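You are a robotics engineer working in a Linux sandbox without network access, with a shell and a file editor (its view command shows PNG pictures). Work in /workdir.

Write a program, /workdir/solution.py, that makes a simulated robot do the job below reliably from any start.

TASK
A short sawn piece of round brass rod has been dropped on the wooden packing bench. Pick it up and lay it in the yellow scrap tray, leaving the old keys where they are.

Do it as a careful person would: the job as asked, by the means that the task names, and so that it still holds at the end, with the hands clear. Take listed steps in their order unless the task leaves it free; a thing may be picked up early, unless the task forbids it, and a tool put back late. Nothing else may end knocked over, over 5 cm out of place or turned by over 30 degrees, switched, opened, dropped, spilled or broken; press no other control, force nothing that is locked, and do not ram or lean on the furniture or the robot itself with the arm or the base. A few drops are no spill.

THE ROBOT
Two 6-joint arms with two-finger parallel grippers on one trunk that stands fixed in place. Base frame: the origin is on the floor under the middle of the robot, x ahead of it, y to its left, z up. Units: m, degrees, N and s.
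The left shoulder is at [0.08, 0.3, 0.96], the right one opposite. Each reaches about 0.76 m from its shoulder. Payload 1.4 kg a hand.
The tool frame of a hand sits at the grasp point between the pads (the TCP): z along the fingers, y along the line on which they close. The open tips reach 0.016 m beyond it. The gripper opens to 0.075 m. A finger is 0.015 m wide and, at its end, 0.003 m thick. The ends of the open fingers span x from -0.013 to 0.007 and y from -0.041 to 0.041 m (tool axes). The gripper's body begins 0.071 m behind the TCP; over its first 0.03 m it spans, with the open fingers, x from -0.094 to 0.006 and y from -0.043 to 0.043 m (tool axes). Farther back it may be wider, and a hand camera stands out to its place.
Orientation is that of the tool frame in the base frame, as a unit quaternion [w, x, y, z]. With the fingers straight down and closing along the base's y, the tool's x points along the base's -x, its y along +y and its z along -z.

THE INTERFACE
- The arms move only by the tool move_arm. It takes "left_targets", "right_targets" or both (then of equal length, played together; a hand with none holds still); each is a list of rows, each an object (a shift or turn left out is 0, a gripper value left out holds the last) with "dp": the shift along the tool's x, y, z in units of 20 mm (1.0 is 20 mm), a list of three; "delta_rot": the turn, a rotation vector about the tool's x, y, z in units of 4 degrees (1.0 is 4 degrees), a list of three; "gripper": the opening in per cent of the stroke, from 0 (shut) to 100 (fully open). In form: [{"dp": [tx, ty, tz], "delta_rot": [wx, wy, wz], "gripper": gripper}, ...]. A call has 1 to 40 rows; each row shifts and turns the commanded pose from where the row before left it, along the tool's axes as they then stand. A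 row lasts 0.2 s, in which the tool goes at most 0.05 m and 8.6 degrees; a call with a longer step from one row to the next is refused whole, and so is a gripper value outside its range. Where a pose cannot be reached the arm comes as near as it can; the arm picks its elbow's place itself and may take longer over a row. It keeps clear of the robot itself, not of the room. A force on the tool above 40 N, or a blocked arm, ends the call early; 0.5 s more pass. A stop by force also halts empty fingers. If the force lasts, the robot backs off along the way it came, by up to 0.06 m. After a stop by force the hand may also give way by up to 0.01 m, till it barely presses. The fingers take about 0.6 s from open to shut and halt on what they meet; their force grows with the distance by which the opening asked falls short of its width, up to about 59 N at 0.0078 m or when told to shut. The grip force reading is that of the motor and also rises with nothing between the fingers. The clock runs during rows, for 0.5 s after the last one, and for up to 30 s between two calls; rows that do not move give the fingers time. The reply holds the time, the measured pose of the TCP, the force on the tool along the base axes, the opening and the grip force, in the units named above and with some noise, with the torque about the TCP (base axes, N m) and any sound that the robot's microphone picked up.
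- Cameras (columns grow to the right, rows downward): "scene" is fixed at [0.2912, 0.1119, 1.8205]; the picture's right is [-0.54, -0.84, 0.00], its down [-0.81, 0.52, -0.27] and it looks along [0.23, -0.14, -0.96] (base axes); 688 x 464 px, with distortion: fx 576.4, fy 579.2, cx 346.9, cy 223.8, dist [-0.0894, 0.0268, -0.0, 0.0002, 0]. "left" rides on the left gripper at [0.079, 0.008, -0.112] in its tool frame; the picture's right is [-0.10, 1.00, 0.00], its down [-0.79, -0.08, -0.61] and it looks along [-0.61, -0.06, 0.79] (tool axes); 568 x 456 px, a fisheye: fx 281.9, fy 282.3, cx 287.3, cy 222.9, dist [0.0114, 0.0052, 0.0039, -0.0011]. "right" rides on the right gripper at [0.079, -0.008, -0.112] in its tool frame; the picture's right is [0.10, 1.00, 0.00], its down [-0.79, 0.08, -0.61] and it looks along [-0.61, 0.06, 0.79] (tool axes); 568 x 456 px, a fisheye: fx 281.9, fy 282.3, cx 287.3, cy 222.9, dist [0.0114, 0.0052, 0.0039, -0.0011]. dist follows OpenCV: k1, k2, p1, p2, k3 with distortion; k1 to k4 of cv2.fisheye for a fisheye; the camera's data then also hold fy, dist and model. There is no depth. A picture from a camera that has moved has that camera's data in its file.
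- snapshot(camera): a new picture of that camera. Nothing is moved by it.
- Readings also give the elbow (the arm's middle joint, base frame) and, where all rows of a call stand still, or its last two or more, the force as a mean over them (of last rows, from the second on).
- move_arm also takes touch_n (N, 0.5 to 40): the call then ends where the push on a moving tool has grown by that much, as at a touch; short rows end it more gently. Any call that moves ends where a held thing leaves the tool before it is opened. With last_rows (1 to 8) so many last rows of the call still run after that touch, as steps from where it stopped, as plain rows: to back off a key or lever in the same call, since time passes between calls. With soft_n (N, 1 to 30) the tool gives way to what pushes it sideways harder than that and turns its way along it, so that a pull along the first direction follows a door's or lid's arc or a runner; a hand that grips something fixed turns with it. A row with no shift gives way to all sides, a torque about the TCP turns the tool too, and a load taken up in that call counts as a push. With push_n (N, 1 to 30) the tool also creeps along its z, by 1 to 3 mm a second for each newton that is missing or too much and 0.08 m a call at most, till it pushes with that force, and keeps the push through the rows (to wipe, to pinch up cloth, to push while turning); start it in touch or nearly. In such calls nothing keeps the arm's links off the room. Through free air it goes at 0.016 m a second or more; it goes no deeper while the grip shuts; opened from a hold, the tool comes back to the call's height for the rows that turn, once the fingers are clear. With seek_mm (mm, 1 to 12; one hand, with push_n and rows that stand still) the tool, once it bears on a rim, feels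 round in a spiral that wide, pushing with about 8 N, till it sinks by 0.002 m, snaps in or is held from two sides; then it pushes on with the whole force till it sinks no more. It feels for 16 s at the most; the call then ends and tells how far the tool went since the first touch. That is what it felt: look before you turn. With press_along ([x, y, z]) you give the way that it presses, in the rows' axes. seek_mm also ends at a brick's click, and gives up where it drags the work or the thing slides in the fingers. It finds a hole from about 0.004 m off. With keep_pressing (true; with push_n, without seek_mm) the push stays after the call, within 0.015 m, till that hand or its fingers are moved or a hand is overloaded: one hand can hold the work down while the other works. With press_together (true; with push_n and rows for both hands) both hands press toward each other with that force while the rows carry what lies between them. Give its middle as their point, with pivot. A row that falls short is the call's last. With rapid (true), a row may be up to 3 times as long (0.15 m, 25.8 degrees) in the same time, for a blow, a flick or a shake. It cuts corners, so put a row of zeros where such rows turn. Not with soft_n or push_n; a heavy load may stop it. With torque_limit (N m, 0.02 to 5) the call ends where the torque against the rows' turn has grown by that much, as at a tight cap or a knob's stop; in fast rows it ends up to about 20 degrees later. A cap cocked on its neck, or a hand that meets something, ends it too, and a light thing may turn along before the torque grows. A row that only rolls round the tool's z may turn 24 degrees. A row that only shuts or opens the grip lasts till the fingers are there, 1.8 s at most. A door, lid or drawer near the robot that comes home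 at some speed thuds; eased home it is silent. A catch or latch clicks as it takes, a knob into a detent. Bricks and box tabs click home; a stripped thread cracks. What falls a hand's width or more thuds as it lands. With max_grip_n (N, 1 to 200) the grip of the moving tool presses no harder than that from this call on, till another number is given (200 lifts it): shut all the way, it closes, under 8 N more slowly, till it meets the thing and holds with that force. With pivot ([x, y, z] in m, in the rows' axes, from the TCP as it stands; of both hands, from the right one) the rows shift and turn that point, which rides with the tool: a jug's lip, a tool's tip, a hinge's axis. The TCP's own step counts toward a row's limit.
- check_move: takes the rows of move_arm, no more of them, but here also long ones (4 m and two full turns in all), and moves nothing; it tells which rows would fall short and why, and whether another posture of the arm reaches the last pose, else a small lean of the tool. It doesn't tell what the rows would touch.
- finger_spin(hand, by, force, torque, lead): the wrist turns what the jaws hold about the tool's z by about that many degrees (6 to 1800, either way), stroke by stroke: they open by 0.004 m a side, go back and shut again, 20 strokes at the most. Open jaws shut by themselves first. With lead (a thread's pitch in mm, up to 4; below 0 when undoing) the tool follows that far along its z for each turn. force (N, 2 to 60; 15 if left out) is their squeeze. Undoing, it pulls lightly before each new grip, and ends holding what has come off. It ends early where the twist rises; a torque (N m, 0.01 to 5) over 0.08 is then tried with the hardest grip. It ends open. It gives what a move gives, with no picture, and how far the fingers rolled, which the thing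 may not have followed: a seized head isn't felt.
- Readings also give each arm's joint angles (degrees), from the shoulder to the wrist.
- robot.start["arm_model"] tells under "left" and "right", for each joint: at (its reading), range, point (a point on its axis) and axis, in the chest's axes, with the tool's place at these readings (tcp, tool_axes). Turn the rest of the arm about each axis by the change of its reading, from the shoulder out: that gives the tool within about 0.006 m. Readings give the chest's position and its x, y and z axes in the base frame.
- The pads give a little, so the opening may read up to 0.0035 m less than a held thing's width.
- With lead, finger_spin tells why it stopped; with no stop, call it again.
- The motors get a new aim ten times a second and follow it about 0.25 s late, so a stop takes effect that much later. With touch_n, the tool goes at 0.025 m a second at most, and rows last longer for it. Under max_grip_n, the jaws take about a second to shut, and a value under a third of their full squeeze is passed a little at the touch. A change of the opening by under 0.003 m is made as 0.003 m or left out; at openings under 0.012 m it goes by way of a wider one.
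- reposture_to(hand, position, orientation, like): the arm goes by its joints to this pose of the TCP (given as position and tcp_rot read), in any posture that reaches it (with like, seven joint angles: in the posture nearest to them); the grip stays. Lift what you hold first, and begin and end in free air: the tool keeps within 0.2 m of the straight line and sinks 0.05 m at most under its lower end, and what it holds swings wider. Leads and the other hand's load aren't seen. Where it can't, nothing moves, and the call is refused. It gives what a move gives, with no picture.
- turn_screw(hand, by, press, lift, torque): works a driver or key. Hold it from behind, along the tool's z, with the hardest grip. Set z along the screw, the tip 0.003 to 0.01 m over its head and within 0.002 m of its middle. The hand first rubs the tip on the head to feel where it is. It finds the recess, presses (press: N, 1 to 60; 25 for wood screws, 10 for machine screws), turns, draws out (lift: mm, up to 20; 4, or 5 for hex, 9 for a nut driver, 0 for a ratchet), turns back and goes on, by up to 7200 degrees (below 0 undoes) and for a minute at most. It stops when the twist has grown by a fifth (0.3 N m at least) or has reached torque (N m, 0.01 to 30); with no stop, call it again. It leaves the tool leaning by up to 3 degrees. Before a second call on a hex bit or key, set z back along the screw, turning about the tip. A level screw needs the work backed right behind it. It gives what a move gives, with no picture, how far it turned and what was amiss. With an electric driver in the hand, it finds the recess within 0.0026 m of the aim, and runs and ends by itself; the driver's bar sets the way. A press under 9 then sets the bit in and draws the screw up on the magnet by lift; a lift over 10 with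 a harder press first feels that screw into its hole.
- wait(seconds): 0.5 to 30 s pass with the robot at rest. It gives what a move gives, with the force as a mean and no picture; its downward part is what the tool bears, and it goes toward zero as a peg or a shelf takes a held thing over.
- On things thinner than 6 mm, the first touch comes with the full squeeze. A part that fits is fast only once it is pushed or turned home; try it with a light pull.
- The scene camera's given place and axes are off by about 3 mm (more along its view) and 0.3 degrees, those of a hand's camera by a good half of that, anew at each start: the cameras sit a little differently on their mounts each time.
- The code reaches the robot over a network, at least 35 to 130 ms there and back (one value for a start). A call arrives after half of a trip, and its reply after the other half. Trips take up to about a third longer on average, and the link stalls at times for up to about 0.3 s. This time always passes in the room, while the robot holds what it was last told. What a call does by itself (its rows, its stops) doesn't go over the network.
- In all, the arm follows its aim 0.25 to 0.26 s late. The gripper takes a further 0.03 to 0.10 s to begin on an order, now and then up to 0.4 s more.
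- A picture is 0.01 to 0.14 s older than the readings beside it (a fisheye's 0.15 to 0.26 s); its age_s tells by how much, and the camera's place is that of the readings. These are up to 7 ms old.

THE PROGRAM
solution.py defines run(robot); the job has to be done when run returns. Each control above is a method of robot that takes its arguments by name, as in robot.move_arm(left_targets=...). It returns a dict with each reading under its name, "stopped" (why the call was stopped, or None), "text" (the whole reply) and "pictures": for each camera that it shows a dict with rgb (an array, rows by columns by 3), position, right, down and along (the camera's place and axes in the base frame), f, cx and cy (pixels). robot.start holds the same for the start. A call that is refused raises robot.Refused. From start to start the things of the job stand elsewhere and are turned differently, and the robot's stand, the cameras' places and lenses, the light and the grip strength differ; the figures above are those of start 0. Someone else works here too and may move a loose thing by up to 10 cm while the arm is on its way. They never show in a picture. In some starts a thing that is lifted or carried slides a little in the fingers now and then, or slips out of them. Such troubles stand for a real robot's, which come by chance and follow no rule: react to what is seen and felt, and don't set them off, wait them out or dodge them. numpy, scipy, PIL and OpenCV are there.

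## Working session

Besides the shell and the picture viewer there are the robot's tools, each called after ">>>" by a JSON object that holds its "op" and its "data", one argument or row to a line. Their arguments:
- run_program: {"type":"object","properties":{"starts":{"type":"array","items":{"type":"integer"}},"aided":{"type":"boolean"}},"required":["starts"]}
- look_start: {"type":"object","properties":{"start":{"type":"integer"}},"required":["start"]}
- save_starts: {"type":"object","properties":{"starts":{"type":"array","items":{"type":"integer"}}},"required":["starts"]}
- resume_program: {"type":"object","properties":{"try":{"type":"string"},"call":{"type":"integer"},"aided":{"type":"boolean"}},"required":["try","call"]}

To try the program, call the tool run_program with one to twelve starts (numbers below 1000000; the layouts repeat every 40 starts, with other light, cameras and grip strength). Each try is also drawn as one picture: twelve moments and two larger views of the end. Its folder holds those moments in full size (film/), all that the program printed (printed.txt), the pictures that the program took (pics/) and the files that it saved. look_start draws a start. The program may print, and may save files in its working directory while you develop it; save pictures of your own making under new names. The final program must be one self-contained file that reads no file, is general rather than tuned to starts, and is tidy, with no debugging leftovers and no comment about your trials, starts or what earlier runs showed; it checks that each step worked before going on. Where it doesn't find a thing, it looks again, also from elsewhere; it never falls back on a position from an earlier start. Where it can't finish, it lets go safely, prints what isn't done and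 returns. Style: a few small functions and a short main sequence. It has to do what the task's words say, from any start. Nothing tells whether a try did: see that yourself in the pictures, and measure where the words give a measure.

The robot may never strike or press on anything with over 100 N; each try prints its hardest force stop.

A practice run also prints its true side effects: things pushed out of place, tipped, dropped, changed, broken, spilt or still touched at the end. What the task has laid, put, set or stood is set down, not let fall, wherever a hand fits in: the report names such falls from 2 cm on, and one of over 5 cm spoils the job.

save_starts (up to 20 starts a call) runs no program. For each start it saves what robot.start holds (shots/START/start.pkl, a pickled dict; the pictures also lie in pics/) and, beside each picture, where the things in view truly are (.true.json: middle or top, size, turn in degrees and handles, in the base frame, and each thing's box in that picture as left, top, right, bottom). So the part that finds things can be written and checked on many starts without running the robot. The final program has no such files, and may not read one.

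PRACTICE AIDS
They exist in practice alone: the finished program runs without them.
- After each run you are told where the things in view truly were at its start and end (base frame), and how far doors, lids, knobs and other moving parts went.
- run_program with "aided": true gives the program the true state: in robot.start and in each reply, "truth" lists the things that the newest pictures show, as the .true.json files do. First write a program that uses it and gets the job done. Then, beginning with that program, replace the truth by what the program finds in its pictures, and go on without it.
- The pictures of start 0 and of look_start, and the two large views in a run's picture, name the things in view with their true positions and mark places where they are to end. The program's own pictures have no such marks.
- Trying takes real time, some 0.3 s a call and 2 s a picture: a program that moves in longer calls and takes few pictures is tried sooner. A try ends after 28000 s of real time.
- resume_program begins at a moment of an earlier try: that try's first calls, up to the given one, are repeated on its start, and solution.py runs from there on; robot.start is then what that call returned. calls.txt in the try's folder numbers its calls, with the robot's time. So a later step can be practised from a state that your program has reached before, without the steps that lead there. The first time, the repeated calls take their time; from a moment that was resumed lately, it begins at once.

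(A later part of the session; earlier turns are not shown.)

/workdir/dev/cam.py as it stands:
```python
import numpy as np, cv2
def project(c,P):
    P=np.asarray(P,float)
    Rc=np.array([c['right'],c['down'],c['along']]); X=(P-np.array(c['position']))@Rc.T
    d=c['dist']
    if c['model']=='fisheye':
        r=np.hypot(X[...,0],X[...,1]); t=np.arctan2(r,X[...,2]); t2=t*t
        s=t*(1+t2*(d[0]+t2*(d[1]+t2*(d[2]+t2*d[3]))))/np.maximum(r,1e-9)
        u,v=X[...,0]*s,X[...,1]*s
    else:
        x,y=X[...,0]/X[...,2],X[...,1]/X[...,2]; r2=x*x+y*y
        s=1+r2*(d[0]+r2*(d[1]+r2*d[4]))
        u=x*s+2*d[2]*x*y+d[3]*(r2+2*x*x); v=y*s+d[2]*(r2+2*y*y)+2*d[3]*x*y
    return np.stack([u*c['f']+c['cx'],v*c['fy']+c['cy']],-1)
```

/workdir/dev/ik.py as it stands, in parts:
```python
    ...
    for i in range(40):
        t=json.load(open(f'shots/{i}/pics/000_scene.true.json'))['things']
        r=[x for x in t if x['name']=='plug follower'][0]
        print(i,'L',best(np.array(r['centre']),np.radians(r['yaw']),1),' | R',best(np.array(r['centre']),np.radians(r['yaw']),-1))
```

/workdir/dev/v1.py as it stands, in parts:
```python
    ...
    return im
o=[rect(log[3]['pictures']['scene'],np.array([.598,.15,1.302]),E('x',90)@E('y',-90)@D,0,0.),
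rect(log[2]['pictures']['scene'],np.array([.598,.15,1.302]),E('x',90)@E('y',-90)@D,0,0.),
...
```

View /workdir/pics/hand.png

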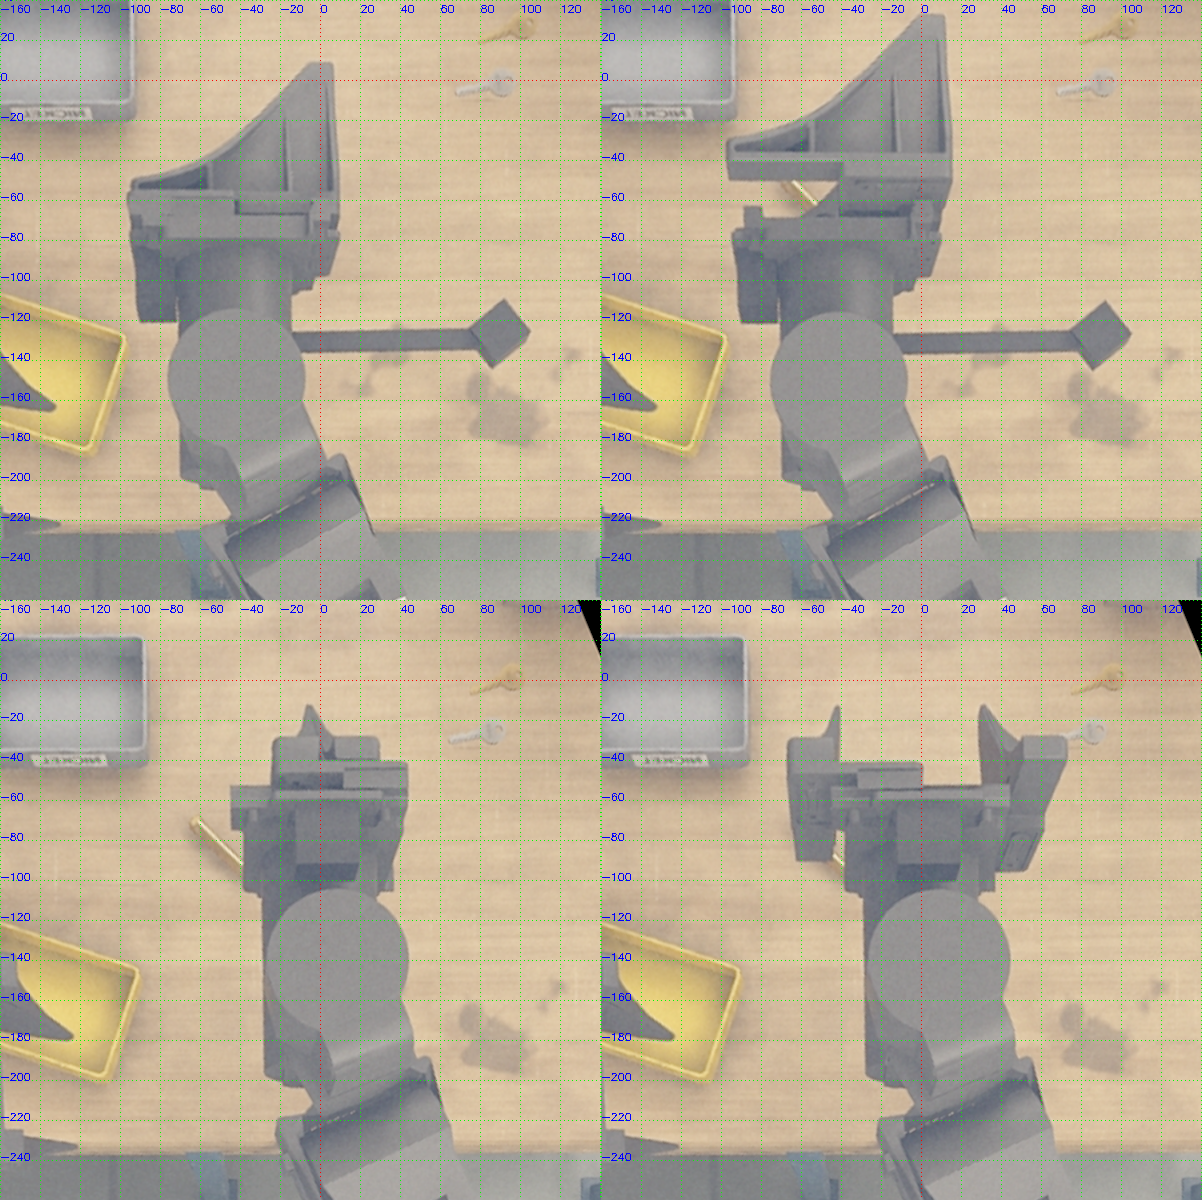

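View /workdir/pics/hand2.png

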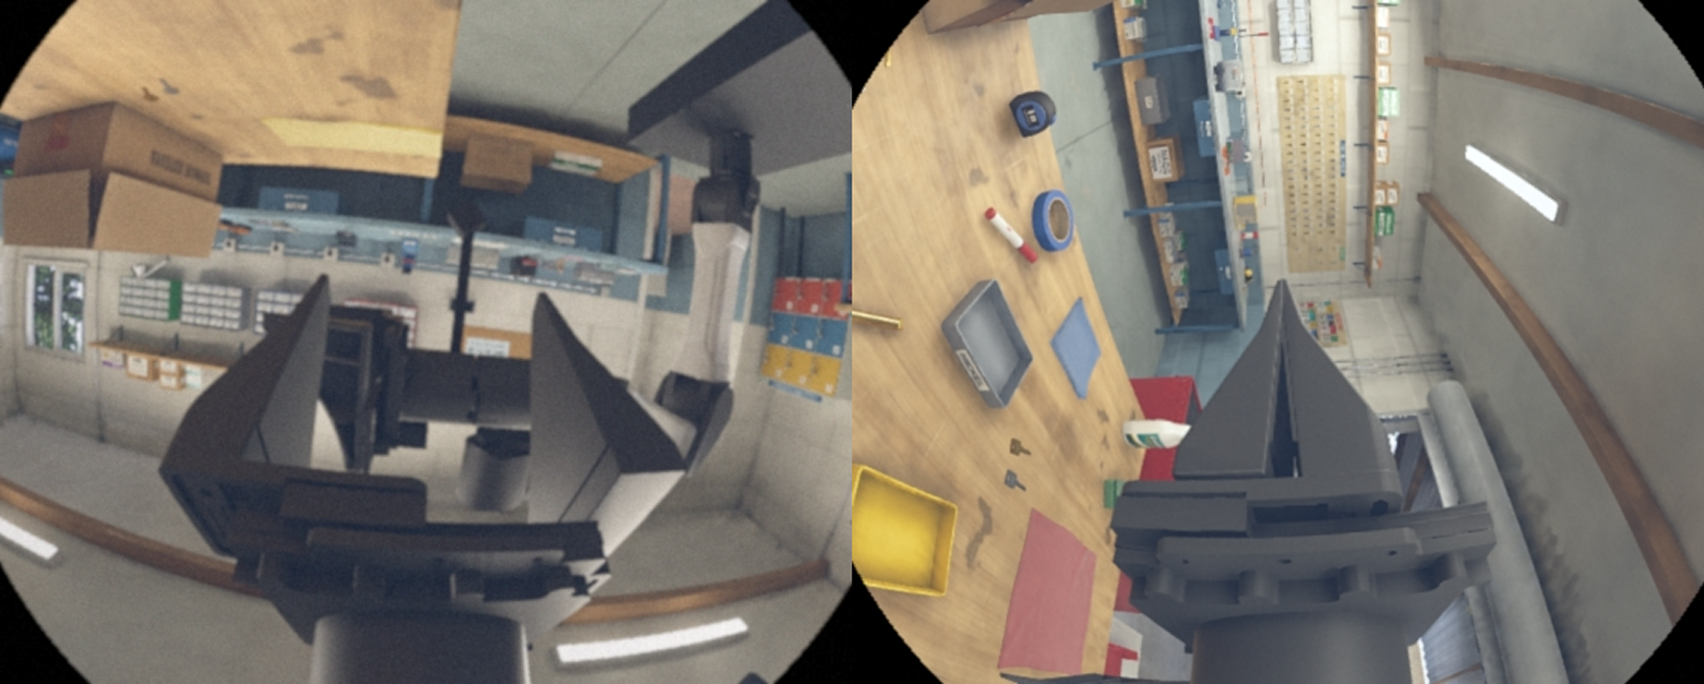

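```bash
cd /workdir; cat > dev/v2.py <<'E'
import pickle,json,numpy as np,cv2
from cam import *
o=[];o2=[]
for i in range(40):
    d=pickle.load(open(f'shots/{i}/start.pkl','rb')); c=d['pictures']['scene']
    t=json.load(open(f'shots/{i}/pics/000_scene.true.json'))['things']
    r=[x for x in t if x['name']=='plug follower'][0]
    y=np.radians(r['yaw']); a=np.array([np.cos(y),np.sin(y),0]); n=np.array([np.sin(y),-np.cos(y),0])
    U,V=np.meshgrid(np.arange(-.07,.07,.0005),np.arange(-.035,.035,.0005))
    uv=project(c,np.array(r['centre'])+U[...,None]*a+V[...,None]*n).astype(np.float32)
    im=cv2.remap(c['rgb'],uv[...,0],uv[...,1],cv2.INTER_CUBIC)
    f=np.log(im.astype(np.float32)+8); ch=f[...,1]-f[...,2]; ch-=np.median(ch); h=f[...,1]-f[...,0]; h-=np.median(h); l=f[...,1]-np.median(f[...,1])
    o2.append(np.clip(128+np.dstack([ch*400,ch*400,ch*400]),0,255).astype(np.uint8))
    im[70,60]=im[70,220]=(255,0,0)
    cv2.putText(im,str(i),(2,14),0,.5,(255,0,255)); o.append(im)
for nm,oo in(('rods',o),('rods2',o2)):
  cv2.imwrite(f'pics/{nm}.png',np.vstack([np.hstack(oo[j:j+5]) for j in range(0,40,5)])[...,::-1])
E
python3 dev/v2.py
```

```text
(no output)
```

View /workdir/pics/rods.png

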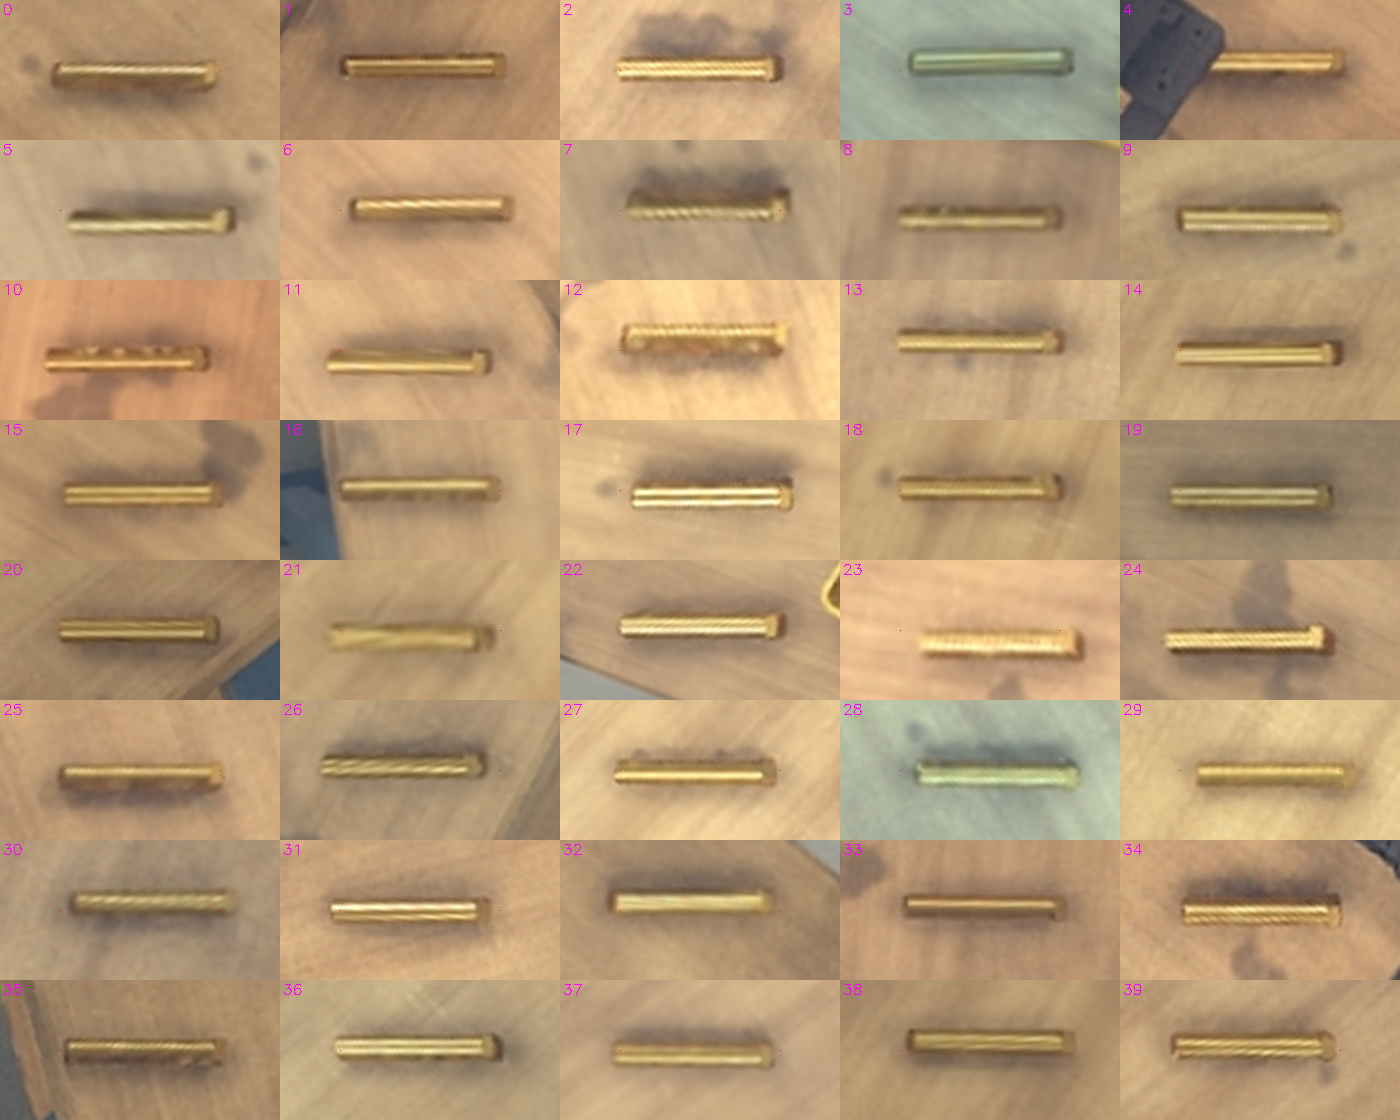

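View /workdir/pics/rods2.png

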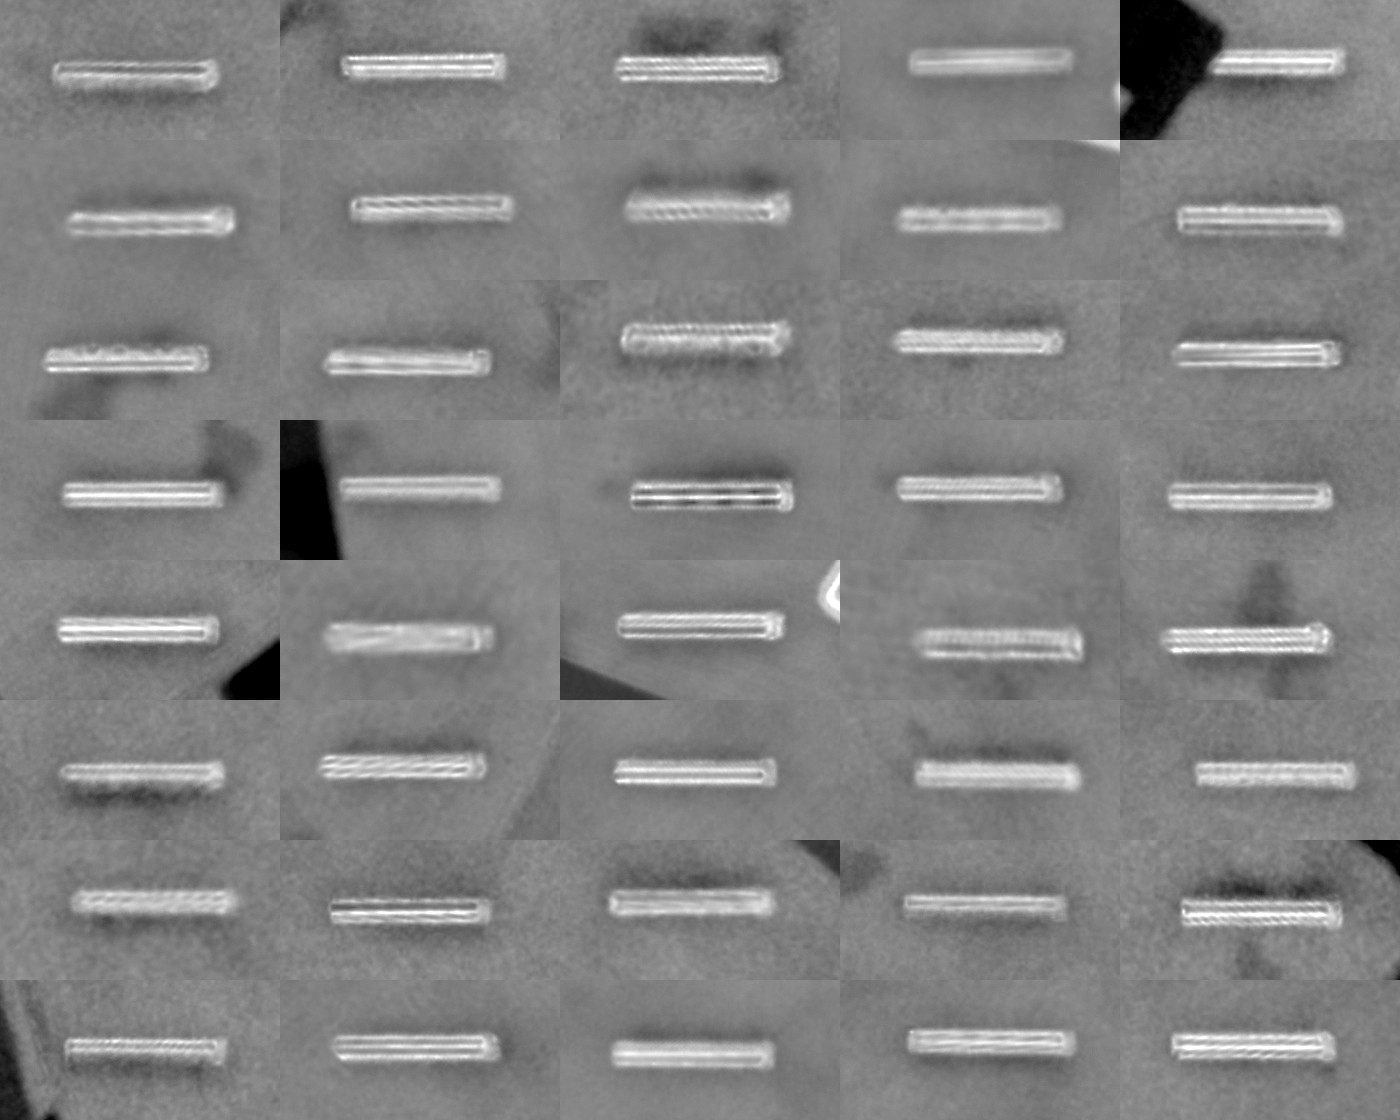

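```bash
cd /workdir; cat > dev/base.py <<'E'
import numpy as np, pickle
from scipy.spatial.transform import Rotation as Rot
np.set_printoptions(precision=4,suppress=True,linewidth=200)
UP=np.array([0,0,1.])
def pose(r,h):
    q=r[h+'_tcp_rot']; return np.array(r[h+'_position']),Rot.from_quat([*q[1:],q[0]]).as_matrix()
def rows(p0,R0,p1,R1,g=None,step=.025,turn=6):
    w=Rot.from_matrix(R0.T@R1).as_rotvec()
    n=int(max(1,np.ceil(np.linalg.norm(p1-p0)/step),np.ceil(np.degrees(np.linalg.norm(w))/turn)))
    out=[];R=R0
    for i in range(n):
        r={'dp':(R.T@(p1-p0)/n/.02).tolist(),'delta_rot':(np.degrees(w)/n/4).tolist()}
        if g is not None:r['gripper']=g
        out.append(r);R=R@Rot.from_rotvec(w/n).as_matrix()
    return out
D=np.diag([-1.,1,-1])
def E(*a): return Rot.from_euler(*a,degrees=True).as_matrix()
def frame(yaw,al,be): return E('z',yaw)@E('x',be)@E('y',-al)@D
class X:
    def __init__(s,robot):
        s.robot=robot; s.cmd={h:pose(robot.start,h) for h in('left','right')}; s.log=[]; s.r=robot.start
    def go(s,h,p,R=None,g=None,step=.025,tag='',**k):
        p=np.array(p,float); R=s.cmd[h][1] if R is None else R
        r=s.robot.move_arm(**{h+'_targets':rows(*s.cmd[h],p,R,g,step)},**k); s.cmd[h]=(p,R); s.r=r
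        pm,Rm=pose(r,h)
        print(tag,h,p,'z %.4f err'%pm[2],np.round((pm-p)*1000,1),'deg',np.round(Rot.from_matrix(Rm@R.T).as_rotvec(degrees=True),1),'F',r[h+'_wrist_force'],'w',r[h+'_gripper_width'],r[h+'_gripper_force'],'t',r['t'],r['stopped'] or '')
        return r
    def snap(s,cam,tag=''):
        r=s.robot.snapshot(camera=cam); s.log.append((tag,cam,r,s.r)); return r
    def rod(s):
        r=s.robot.snapshot(camera='scene')
        t=[x for x in r['truth'] if x['name']=='plug follower']
        print('   rod',[(x['centre'],x['yaw'],x['tilt']) for x in t]); return t[0] if t else None
    def save(s): pickle.dump(s.log,open('log.pkl','wb'))
E
cat dev/base.py - > solution.py <<'E'
def run(robot):
    x=X(robot); h='left'
    x.snap('scene')
    x.go(h,[.397,.303,.97],D,50)
    for (p,yaw,al) in (([.66,.25],0,42),([.53,.3],0,12)):
        R=frame(yaw,al,0)
        x.go(h,[p[0]-.03,p[1],.95],R); x.snap(h)
        for z in np.arange(.915,.868,-.005): x.go(h,[*p,z])
        x.snap(h)
        x.go(h,[*p,.92]);  x.snap(h)
        x.go(h,[*p,.87],step=.004,touch_n=6,tag='touch'); print(x.r['text'][:200])
        x.go(h,[*p,.87],tag='zero')
        x.go(h,[*p,.92],tag='up 50')
        x.cmd[h]=pose(x.r,h)
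        x.go(h,[*p,.91],R)
        for i in range(2):
          r=robot.move_arm(left_targets=[{}]*6,push_n=4,press_along=(R.T@-UP).tolist()); print('push',r['left_position'],r['left_wrist_force'],r['t'],r['stopped'],r['text'][:150].split('\n')[0])
        x.go(h,[*p,.91],tag='zero')
        x.go(h,[*p,.94],tag='up 30')
        x.cmd[h]=pose(x.r,h)
    x.go(h,[.6,.2,.97],frame(-30,45,0))
    R=frame(-45,45,25)
    x.go(h,np.array([.717,.101,.895])-R[:,2]*.08,R,70); x.snap(h); x.snap('scene')
    x.go(h,np.array([.717,.101,.895])-R[:,2]*.04,R,70); x.snap(h); x.snap('scene')
    x.save()
E
```

```text
(no output)
```

>>> {"op": "run_program", "data": {
  "starts": [0],
  "aided": true
}}

```text
start 0: the program ran to its end; ended at 49 s after 55 calls; force stops 0; side effects: none; picture: runs/004_start0/film.png
truly, at the start (base frame, m): plug follower middle [0.733, 0.085, 0.886], turned -45.0 degrees; brass scrap tray top [0.583, -0.079, 0.883], turned 109.0 degrees; brass scrap tray middle [0.583, -0.079, 0.895], turned 109.0 degrees; shop rag middle [0.652, -0.451, 0.881], its own corners [[0.5, -0.335, 0.881], [0.533, -0.593, 0.881], [0.794, -0.563, 0.881], [0.762, -0.306, 0.883]], 100% lying open; polishing cloth middle [0.6, 0.551, 0.881], its own corners [[0.448, 0.627, 0.881], [0.449, 0.623, 0.883], [0.749, 0.623, 0.883], [0.749, 0.624, 0.881]], 52% lying open; old key middle [0.77, -0.249, 0.881], turned -76.0 degrees; old key middle [0.82, -0.229, 0.881], turned -65.0 degrees
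truly, at the end (base frame, m): plug follower middle [0.804, 0.079, 0.886], turned -45.0 degrees; brass scrap tray top [0.583, -0.079, 0.883], turned 109.0 degrees; brass scrap tray middle [0.583, -0.079, 0.895], turned 109.0 degrees; nickel scrap tray middle [0.87, -0.06, 0.895], turned -90.0 degrees; old key middle [0.846, 0.331, 0.881], turned -100.0 degrees; shop rag middle [0.652, -0.451, 0.881], its own corners [[0.5, -0.335, 0.881], [0.533, -0.593, 0.881], [0.794, -0.563, 0.881], [0.762, -0.306, 0.883]], 100% lying open; old key middle [0.896, 0.351, 0.881], turned -108.0 degrees; marker pen middle [1.02, 0.03, 0.889], turned -60.0 degrees; old key middle [0.82, -0.229, 0.881], turned -65.0 degrees; old key middle [0.77, -0.249, 0.881], turned -76.0 degrees; polishing cloth middle [0.6, 0.551, 0.881], its own corners [[0.448, 0.627, 0.881], [0.449, 0.623, 0.883], [0.749, 0.623, 0.883], [0.749, 0.624, 0.881]], 52% lying open
t 27.4 
 left [0.53 0.3  0.9 ] z 0.9103 err [ 0.9 -1.2 10.3] deg [ 0.3 -0.6  0.1] F [-0.3, -0.3, 1.8] w 0.0382 0.0 t 28.2 
 left [0.53  0.3   0.895] z 0.9041 err [ 0.3 -1.2  9.1] deg [ 0.3 -0.5  0.1] F [-7.1, -0.3, -0.2] w 0.0382 0.0 t 29.0 
 left [0.53 0.3  0.89] z 0.9002 err [ 1.6 -1.4 10.2] deg [ 0.3 -0.7  0.1] F [4.1, 0.0, 2.2] w 0.0382 0.0 t 29.8 
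 left [0.53  0.3   0.885] z 0.8958 err [ 1.3 -1.1 10.8] deg [ 0.3 -0.7  0.1] F [-0.4, -0.3, 0.9] w 0.0382 0.1 t 30.7 
 left [0.53 0.3  0.88] z 0.8956 err [ 1.4 -1.1 15.6] deg [ 0.3 -0.9  0.1] F [4.9, -0.2, 6.9] w 0.0382 0.1 t 31.4 
 left [0.53  0.3   0.875] z 0.8953 err [ 1.3 -1.1 20.3] deg [ 0.3 -1.   0.1] F [7.0, -0.9, 7.7] w 0.0382 0.0 t 32.2 
 left [0.53 0.3  0.87] z 0.8949 err [ 1.1 -1.  24.9] deg [ 0.3 -1.3  0.1] F [7.7, 0.1, 10.1] w 0.0378 0.1 t 33.0 
 left [0.53 0.3  0.92] z 0.9252 err [ 0.7 -1.   5.2] deg [ 0.3 -0.5  0.1] F [-8.4, 0.0, -2.9] w 0.0382 0.1 t 34.2 
touch left [0.53 0.3  0.87] z 0.9249 err [ 0.7 -0.9 54.9] deg [ 0.3 -0.1  0.1] F [-8.3, 0.6, -3.3] w 0.0382 0.1 t 35.5 stopped in row 3 (left hand): the force on the tool changed by as much as was asked; the commanded pose now lies on the row's line, as far along as the tool got
t: 35.5
left_position: [0.5307, 0.2991, 0.9249]
left_tcp_rot: [0.105, -0.001, 0.994, 0.003]
left_wrist_force: [-8.3, 0.6, -3.3]
left_wrist_torque: [0.04, -0.08, 0.0]
left_gripper_width: 0.0382
left_gr
zero left [0.53 0.3  0.87] z 0.9256 err [ 1.2 -0.9 55.6] deg [ 0.3 -0.3  0.1] F [-6.3, -0.4, -1.8] w 0.0382 0.0 t 36.2 
up 50 left [0.53 0.3  0.92] z 0.9790 err [ 2.  -0.6 59. ] deg [ 0.3 -0.9  0.1] F [1.7, -1.5, -0.9] w 0.0382 0.1 t 37.4 
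 left [0.53 0.3  0.91] z 0.8985 err [ -3.1  -0.9 -11.5] deg [-0.2  2.  -0.3] F [5.2, -1.0, 0.7] w 0.0382 0.1 t 38.6 
push [0.5276, 0.2989, 0.8962] [8.9, -0.3, 4.7] 40.4 None t: 40.4
push [0.5275, 0.2989, 0.8961] [7.0, 0.2, 5.4] 42.1 None t: 42.1
zero left [0.53 0.3  0.91] z 0.8961 err [ -2.5  -1.1 -13.9] deg [-0.2  0.6 -0.3] F [6.6, -0.4, 5.4] w 0.0378 0.0 t 42.9 
up 30 left [0.53 0.3  0.94] z 0.9212 err [ -1.2  -0.7 -18.8] deg [-0.2  0.3 -0.3] F [-8.0, -0.9, -1.9] w 0.0382 0.0 t 43.9 
 left [0.6  0.2  0.97] z 0.9596 err [  0.2   4.2 -10.4] deg [0.3 1.5 0.6] F [10.4, -1.2, 1.3] w 0.0382 0.1 t 46.1 
 left [0.6601 0.1241 0.9463] z 0.9454 err [-2.2  3.3 -0.9] deg [-0.4  0.9  0.3] F [-9.7, 3.6, -1.3] w 0.0529 0.0 t 47.9 
 left [0.6885 0.1125 0.9206] z 0.9228 err [0.5 3.6 2.2] deg [-0.5 -0.2  0.1] F [-15.3, 4.5, -2.8] w 0.0529 0.1 t 49.1
```

```bash
cd /workdir; head -36 runs/004_start0/printed.txt | cut -c1-260; python3 -c "
import pickle,numpy as np,cv2
log=pickle.load(open('runs/004_start0/log.pkl','rb'))
for t,c,r,_ in log: print(c,_['t'],[(x['centre'],x['yaw']) for x in r['truth'] if x['name']=='plug follower'])
o=[r['pictures'][c]['rgb'] for t,c,r,_ in log if c=='left']
o.append(cv2.resize(log[-1][2]['pictures']['scene']['rgb'],(568,456)))
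cv2.imwrite('pics/a.png',np.vstack([np.hstack(o[j:j+3]) for j in(0,3,6)])[...,::-1])
"
```

```text
 left [0.397 0.303 0.97 ] z 0.9638 err [-1.8  1.  -6.2] deg [0.3 0.9 0.2] F [0.4, -0.5, -2.6] w 0.0382 0.1 t 1.4 
 left [0.63 0.25 0.95] z 0.9527 err [-3.1  1.9  2.7] deg [-0.1  0.5 -0.1] F [-11.6, 0.6, -2.8] w 0.0382 0.0 t 4.0 
 left [0.66  0.25  0.915] z 0.9168 err [-5.1 -0.1  1.8] deg [-0.1  0.8 -0.1] F [-10.0, 1.6, -1.5] w 0.0382 0.0 t 5.1 
 left [0.66 0.25 0.91] z 0.9168 err [-1.8 -0.4  6.8] deg [-0.2  0.1 -0.2] F [-0.2, -0.3, 0.6] w 0.0382 0.1 t 5.8 
 left [0.66  0.25  0.905] z 0.9155 err [ 0.1 -0.4 10.5] deg [-0.3 -0.5 -0.2] F [0.6, 0.4, 2.5] w 0.0382 0.0 t 6.6 
 left [0.66 0.25 0.9 ] z 0.9082 err [-0.1 -0.4  8.2] deg [-0.2 -0.2 -0.2] F [-2.9, 0.5, 1.1] w 0.0382 0.0 t 7.4 
 left [0.66  0.25  0.895] z 0.9047 err [ 0.1 -0.2  9.7] deg [-0.2 -0.3 -0.2] F [-0.5, -0.3, 1.9] w 0.0382 0.1 t 8.2 
 left [0.66 0.25 0.89] z 0.8991 err [ 0.  -0.3  9.1] deg [-0.2 -0.3 -0.2] F [-0.3, 0.4, 1.5] w 0.0382 0.0 t 9.0 
 left [0.66  0.25  0.885] z 0.8951 err [ 0.2 -0.3 10.1] deg [-0.2 -0.3 -0.2] F [0.4, 0.6, 1.8] w 0.0382 0.0 t 9.7 
 left [0.66 0.25 0.88] z 0.8937 err [ 1.9 -0.1 13.7] deg [-0.2 -0.7 -0.1] F [4.6, -0.5, 4.0] w 0.0382 0.0 t 10.5 
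 left [0.66  0.25  0.875] z 0.8932 err [ 2.9 -0.4 18.2] deg [-0.2 -1.  -0.1] F [4.1, -0.5, 5.2] w 0.0382 0.1 t 11.3 
 left [0.66 0.25 0.87] z 0.8929 err [ 4.2 -0.1 22.9] deg [-0.2 -1.6 -0.1] F [5.6, -1.4, 6.6] w 0.0382 0.1 t 12.1 
 left [0.66 0.25 0.92] z 0.9189 err [-0.3  0.3 -1.1] deg [0.  0.3 0. ] F [-3.2, 0.8, -1.4] w 0.0382 0.1 t 13.3 
touch left [0.66 0.25 0.87] z 0.9189 err [ 0.2 -0.1 48.9] deg [0.  0.1 0. ] F [-0.2, -0.1, -0.1] w 0.0382 0.2 t 14.4 stopped in row 2 (left hand): the force on the tool changed by as much as was asked; the commanded pose now lies on the row's line, as far alon
t: 14.4
left_position: [0.6602, 0.2499, 0.9189]
left_tcp_rot: [0.358, 0.0, 0.934, 0.0]
left_wrist_force: [-0.2, -0.1, -0.1]
left_wrist_torque: [-0.02, -0.01, 0.0]
left_gripper_width: 0.0382
left_gripp
zero left [0.66 0.25 0.87] z 0.9188 err [ 0.2 -0.1 48.8] deg [0.  0.1 0. ] F [-0.1, -0.4, 0.6] w 0.0382 0.1 t 15.2 
up 50 left [0.66 0.25 0.92] z 0.9756 err [-0.1  0.6 55.6] deg [-0.  -0.6  0.1] F [-4.3, 0.4, -2.2] w 0.0382 0.0 t 16.4 
 left [0.66 0.25 0.91] z 0.9070 err [ 0.4  0.4 -3. ] deg [0.  0.4 0. ] F [-2.0, 0.1, 1.4] w 0.0382 0.0 t 17.5 
push [0.6602, 0.2496, 0.8937] [0.9, 0.1, 2.3] 19.3 None t: 19.3
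push [0.6611, 0.2495, 0.8934] [5.9, -1.2, 5.0] 21.1 None t: 21.1
zero left [0.66 0.25 0.91] z 0.8934 err [  1.1  -0.5 -16.6] deg [ 0.  -0.3  0. ] F [5.2, 1.2, 5.5] w 0.0382 0.0 t 21.9 
up 30 left [0.66 0.25 0.94] z 0.9055 err [ -1.5  -0.4 -34.5] deg [ 0.   0.8 -0.1] F [-1.2, -0.2, -1.3] w 0.0382 0.2 t 22.9 
 left [0.5  0.3  0.95] z 0.9468 err [ 2.3 -2.  -3.2] deg [0.3 0.5 0.1] F [10.4, -1.8, 1.0] w 0.0382 0.0 t 24.8 
 left [0.53  0.3   0.915] z 0.9223 err [-2.3 -1.6  7.3] deg [0.3 0.1 0. ] F [-12.5, -0.2, -3.2] w 0.0382 0.0 t 25.9 
 left [0.53 0.3  0.91] z 0.9195 err [ 0.5 -1.2  9.5] deg [ 0.3 -0.7  0.1] F [2.7, -0.7, 2.6] w 0.0382 0.0 t 26.6 
 left [0.53  0.3   0.905] z 0.9132 err [-0.6 -1.2  8.2] deg [ 0.3 -0.3  0.1] F [-6.2, -0.3, -0.9] w 0.0382 0.1 t 27.4 
 left [0.53 0.3  0.9 ] z 0.9103 err [ 0.9 -1.2 10.3] deg [ 0.3 -0.6  0.1] F [-0.3, -0.3, 1.8] w 0.0382 0.0 t 28.2 
 left [0.53  0.3   0.895] z 0.9041 err [ 0.3 -1.2  9.1] deg [ 0.3 -0.5  0.1] F [-7.1, -0.3, -0.2] w 0.0382 0.0 t 29.0 
 left [0.53 0.3  0.89] z 0.9002 err [ 1.6 -1.4 10.2] deg [ 0.3 -0.7  0.1] F [4.1, 0.0, 2.2] w 0.0382 0.0 t 29.8 
 left [0.53  0.3   0.885] z 0.8958 err [ 1.3 -1.1 10.8] deg [ 0.3 -0.7  0.1] F [-0.4, -0.3, 0.9] w 0.0382 0.1 t 30.7 
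scene 0.0 [([0.733, 0.085, 0.886], -45.0)]
left 4.0 [([0.733, 0.085, 0.886], -45.0)]
left 12.1 [([0.733, 0.085, 0.886], -45.0)]
left 13.3 [([0.733, 0.085, 0.886], -45.0)]
left 24.8 [([0.733, 0.085, 0.886], -45.0)]
left 33.0 [([0.733, 0.085, 0.886], -45.0)]
left 34.2 [([0.733, 0.085, 0.886], -45.0)]
left 47.9 [([0.733, 0.085, 0.886], -45.0)]
scene 47.9 [([0.733, 0.085, 0.886], -45.0)]
left 49.1 [([0.802, 0.079, 0.886], -45.0)]
scene 49.1 [([0.804, 0.079, 0.886], -45.0)]
```

View /workdir/pics/a.png

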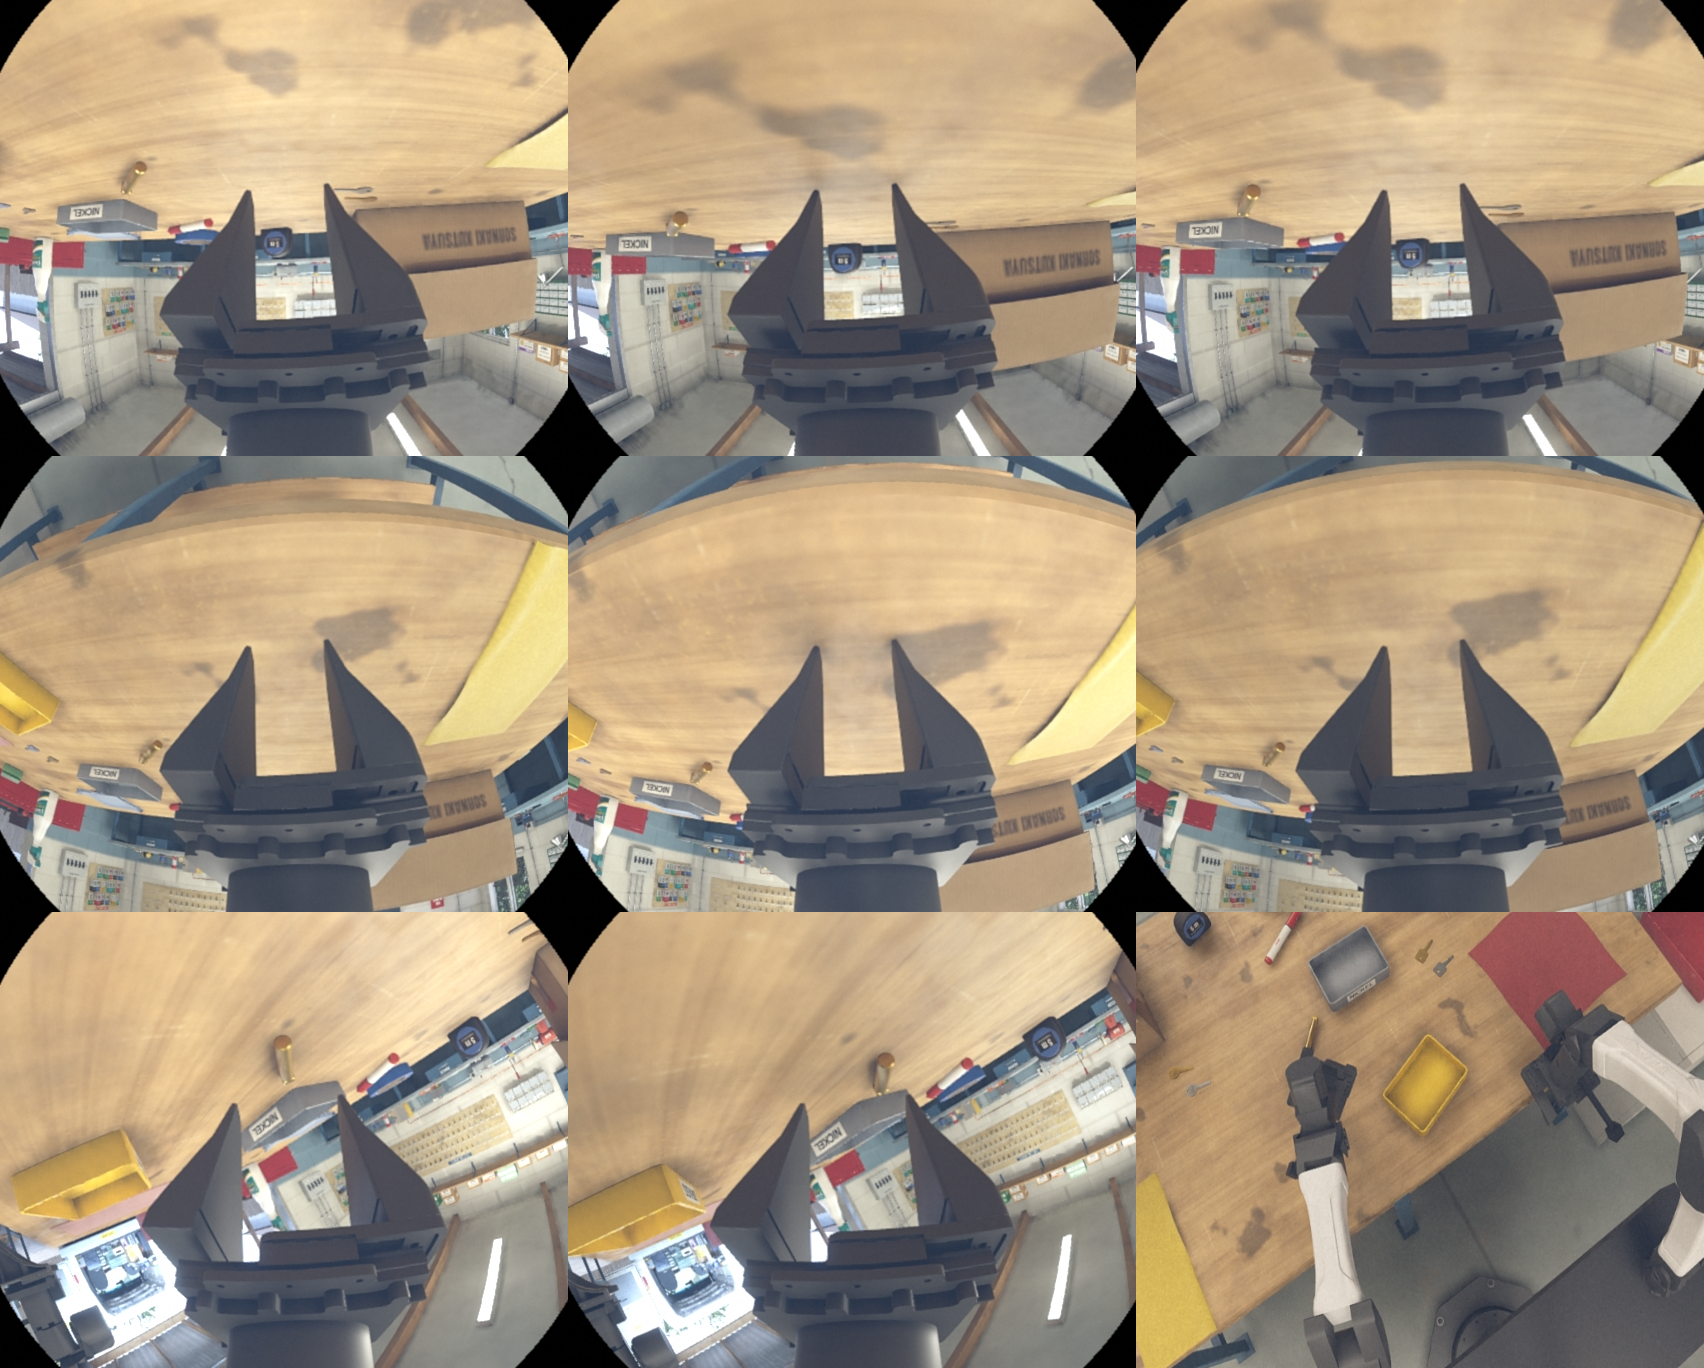

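```bash
cd /workdir; cat > dev/reg.py <<'E'
import pickle,numpy as np,cv2,sys
from cam import project
from scipy.spatial.transform import Rotation as Rot
from scipy.optimize import minimize
from scipy.ndimage import gaussian_filter as gf
def moved(c,tcp,x):
    Q=Rot.from_rotvec(np.radians(x[3:])).as_matrix(); c=dict(c)
    c['position']=tcp+x[:3]/1000+Q@(np.array(c['position'])-tcp)
    for k in('right','down','along'): c[k]=Q@np.array(c[k])
    return c
def samp(c,P,im):
    uv=project(c,P).astype(np.float32); return cv2.remap(im,uv[...,0],uv[...,1],cv2.INTER_LINEAR),uv
def wood(c):
    f=np.log(cv2.GaussianBlur(c['rgb'],(0,0),1).astype(np.float32)+8); return f
def register(scene,c,tcp,R,show=None):
    ctr=tcp*.6+.4*np.array(c['position'])
    X,Y=np.meshgrid(np.arange(-.15,.15,.002)+ctr[0],np.arange(-.15,.15,.002)+ctr[1]); P=np.dstack([X,Y,X*0+.88])
    A,_=samp(scene,P,wood(scene)); fb=wood(c)
    def msk(F): 
        ch=F[...,0]-F[...,2]; return cv2.erode((abs(ch-np.median(ch))<.2).astype(np.uint8),np.ones((5,5)))>0
    ma=msk(A)
    def hp(F,m,s): 
        g=F[...,1]; m=m.astype(float); return gf(g*m,s)/(gf(m,s)+1e-6)-gf(g*m,s*3+3)/(gf(m,s*3+3)+1e-6)
    x=np.zeros(6)
    for s in(4,2,1,.7):
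        B,uv=samp(moved(c,tcp,x),P,fb); m=ma&msk(B)&(np.hypot(uv[...,0]-287,uv[...,1]-223)<270)&(uv[...,1]>12)
        a=hp(A,m,s)[m]
        def cost(x):
            B,_=samp(moved(c,tcp,x),P,fb); return -np.corrcoef(a,hp(B,m,s)[m])[0,1]+1e-5*(x@x)
        r=minimize(cost,x,method='BFGS',options=dict(eps=.2,maxiter=30,gtol=1e-4)); x=r.x
    if show: 
        B,_=samp(moved(c,tcp,x),P,fb); cv2.imwrite(show,cv2.resize(np.clip(128+900*np.hstack([hp(A,m,s)*m,hp(B,m,s)*m]),0,255),None,fx=3,fy=3))
    return x,-r.fun
if __name__=='__main__':
    log=pickle.load(open(sys.argv[1],'rb')); scene=log[0][2]['pictures']['scene']
    for t,cn,r,st in log:
        if cn=='scene':continue
        q=st[cn+'_tcp_rot']; tcp=np.array(st[cn+'_position'])
        x,s=register(scene,r['pictures'][cn],tcp,None,'pics/reg.png'); print(cn,t,tcp,np.round(x,1),'%.2f'%s)
    print(log[1][2]['truth'][0])
E
time python3 dev/reg.py runs/004_start0/log.pkl
```

```text
left  [0.6269 0.2519 0.9527] [-5.8  2.1 -2.6 -2.2 -2.5 -0.1] 0.88
left  [0.6642 0.2499 0.8929] [-2.5 -2.2  1.3 -2.1 -1.4 -1.2] 0.72
left  [0.6597 0.2503 0.9189] [-2.1 -1.7 -1.3 -1.9 -3.4 -0.7] 0.73
left  [0.5023 0.298  0.9468] [-64.6 -17.2  15.8  17.1  20.7 -19.7] 0.05
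left  [0.5311 0.299  0.8949] [-20.4  -2.    4.4  11.1   0.9  -0.4] 0.22
left  [0.5307 0.299  0.9252] [-5.8  2.1  3.5  6.1  2.6  3.6] 0.29
left  [0.6579 0.1274 0.9454] [-7.5  2.4 -1.9 -2.6 -2.4  1.5] 0.77
left  [0.689  0.1161 0.9228] [-7.3 -0.1  0.  -5.5 -6.3 -0.6] 0.23
{'name': 'plug follower', 'centre': [0.733, 0.085, 0.886], 'size': [0.08, 0.013, 0.013], 'yaw': -45.0, 'tilt': 0, 'foot_top_z': [0.88, 0.893]}[ WARN:0@6.248] global loadsave.cpp:1063 imwrite_ Unsupported depth image for selected encoder is fallbacked to CV_8U.

real	0m52.958s
user	0m52.952s
sys	0m0.111s
```

```bash
cd /workdir; cat > dev/v3.py <<'E'
import pickle,json,numpy as np,cv2
from cam import *
def maps(c,X,Y,z=.8865):
    uv=project(c,np.dstack([X,Y,X*0+z])).astype(np.float32)
    im=cv2.remap(cv2.GaussianBlur(c['rgb'],(0,0),.7),uv[...,0],uv[...,1],cv2.INTER_LINEAR)
    f=np.log(im.astype(np.float32)+8); ok=im.sum(2)>0
    y=f[...,1]-f[...,2]; h=f[...,0]-f[...,1]
    my=np.median(y[ok]);mh=np.median(h[ok])
    g=lambda a,k:np.repeat(np.clip(128+a*k,0,255).astype(np.uint8)[...,None],3,2)
    return im,g(y-my,300),g(h-mh,400)
o=[]
for i in (3,17,23,12):
    c=pickle.load(open(f'shots/{i}/start.pkl','rb'))['pictures']['scene']
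    Y,X=np.meshgrid(np.arange(.65,-.45,-.002),np.arange(1.0,.35,-.002))
    o.append(np.hstack(maps(c,X,Y)))
cv2.imwrite('pics/a.png',np.vstack(o)[...,::-1])
log=pickle.load(open('runs/004_start0/log.pkl','rb'))
o=[]
for k in(7,9):
    c=log[k][2]['pictures']['left']
    Y,X=np.meshgrid(np.arange(.3,-.1,-.001),np.arange(.95,.55,-.001))
    o.append(np.hstack(maps(c,X,Y)))
cv2.imwrite('pics/b.png',np.vstack(o)[...,::-1])
E
python3 dev/v3.py
```

```text
(no output)
```

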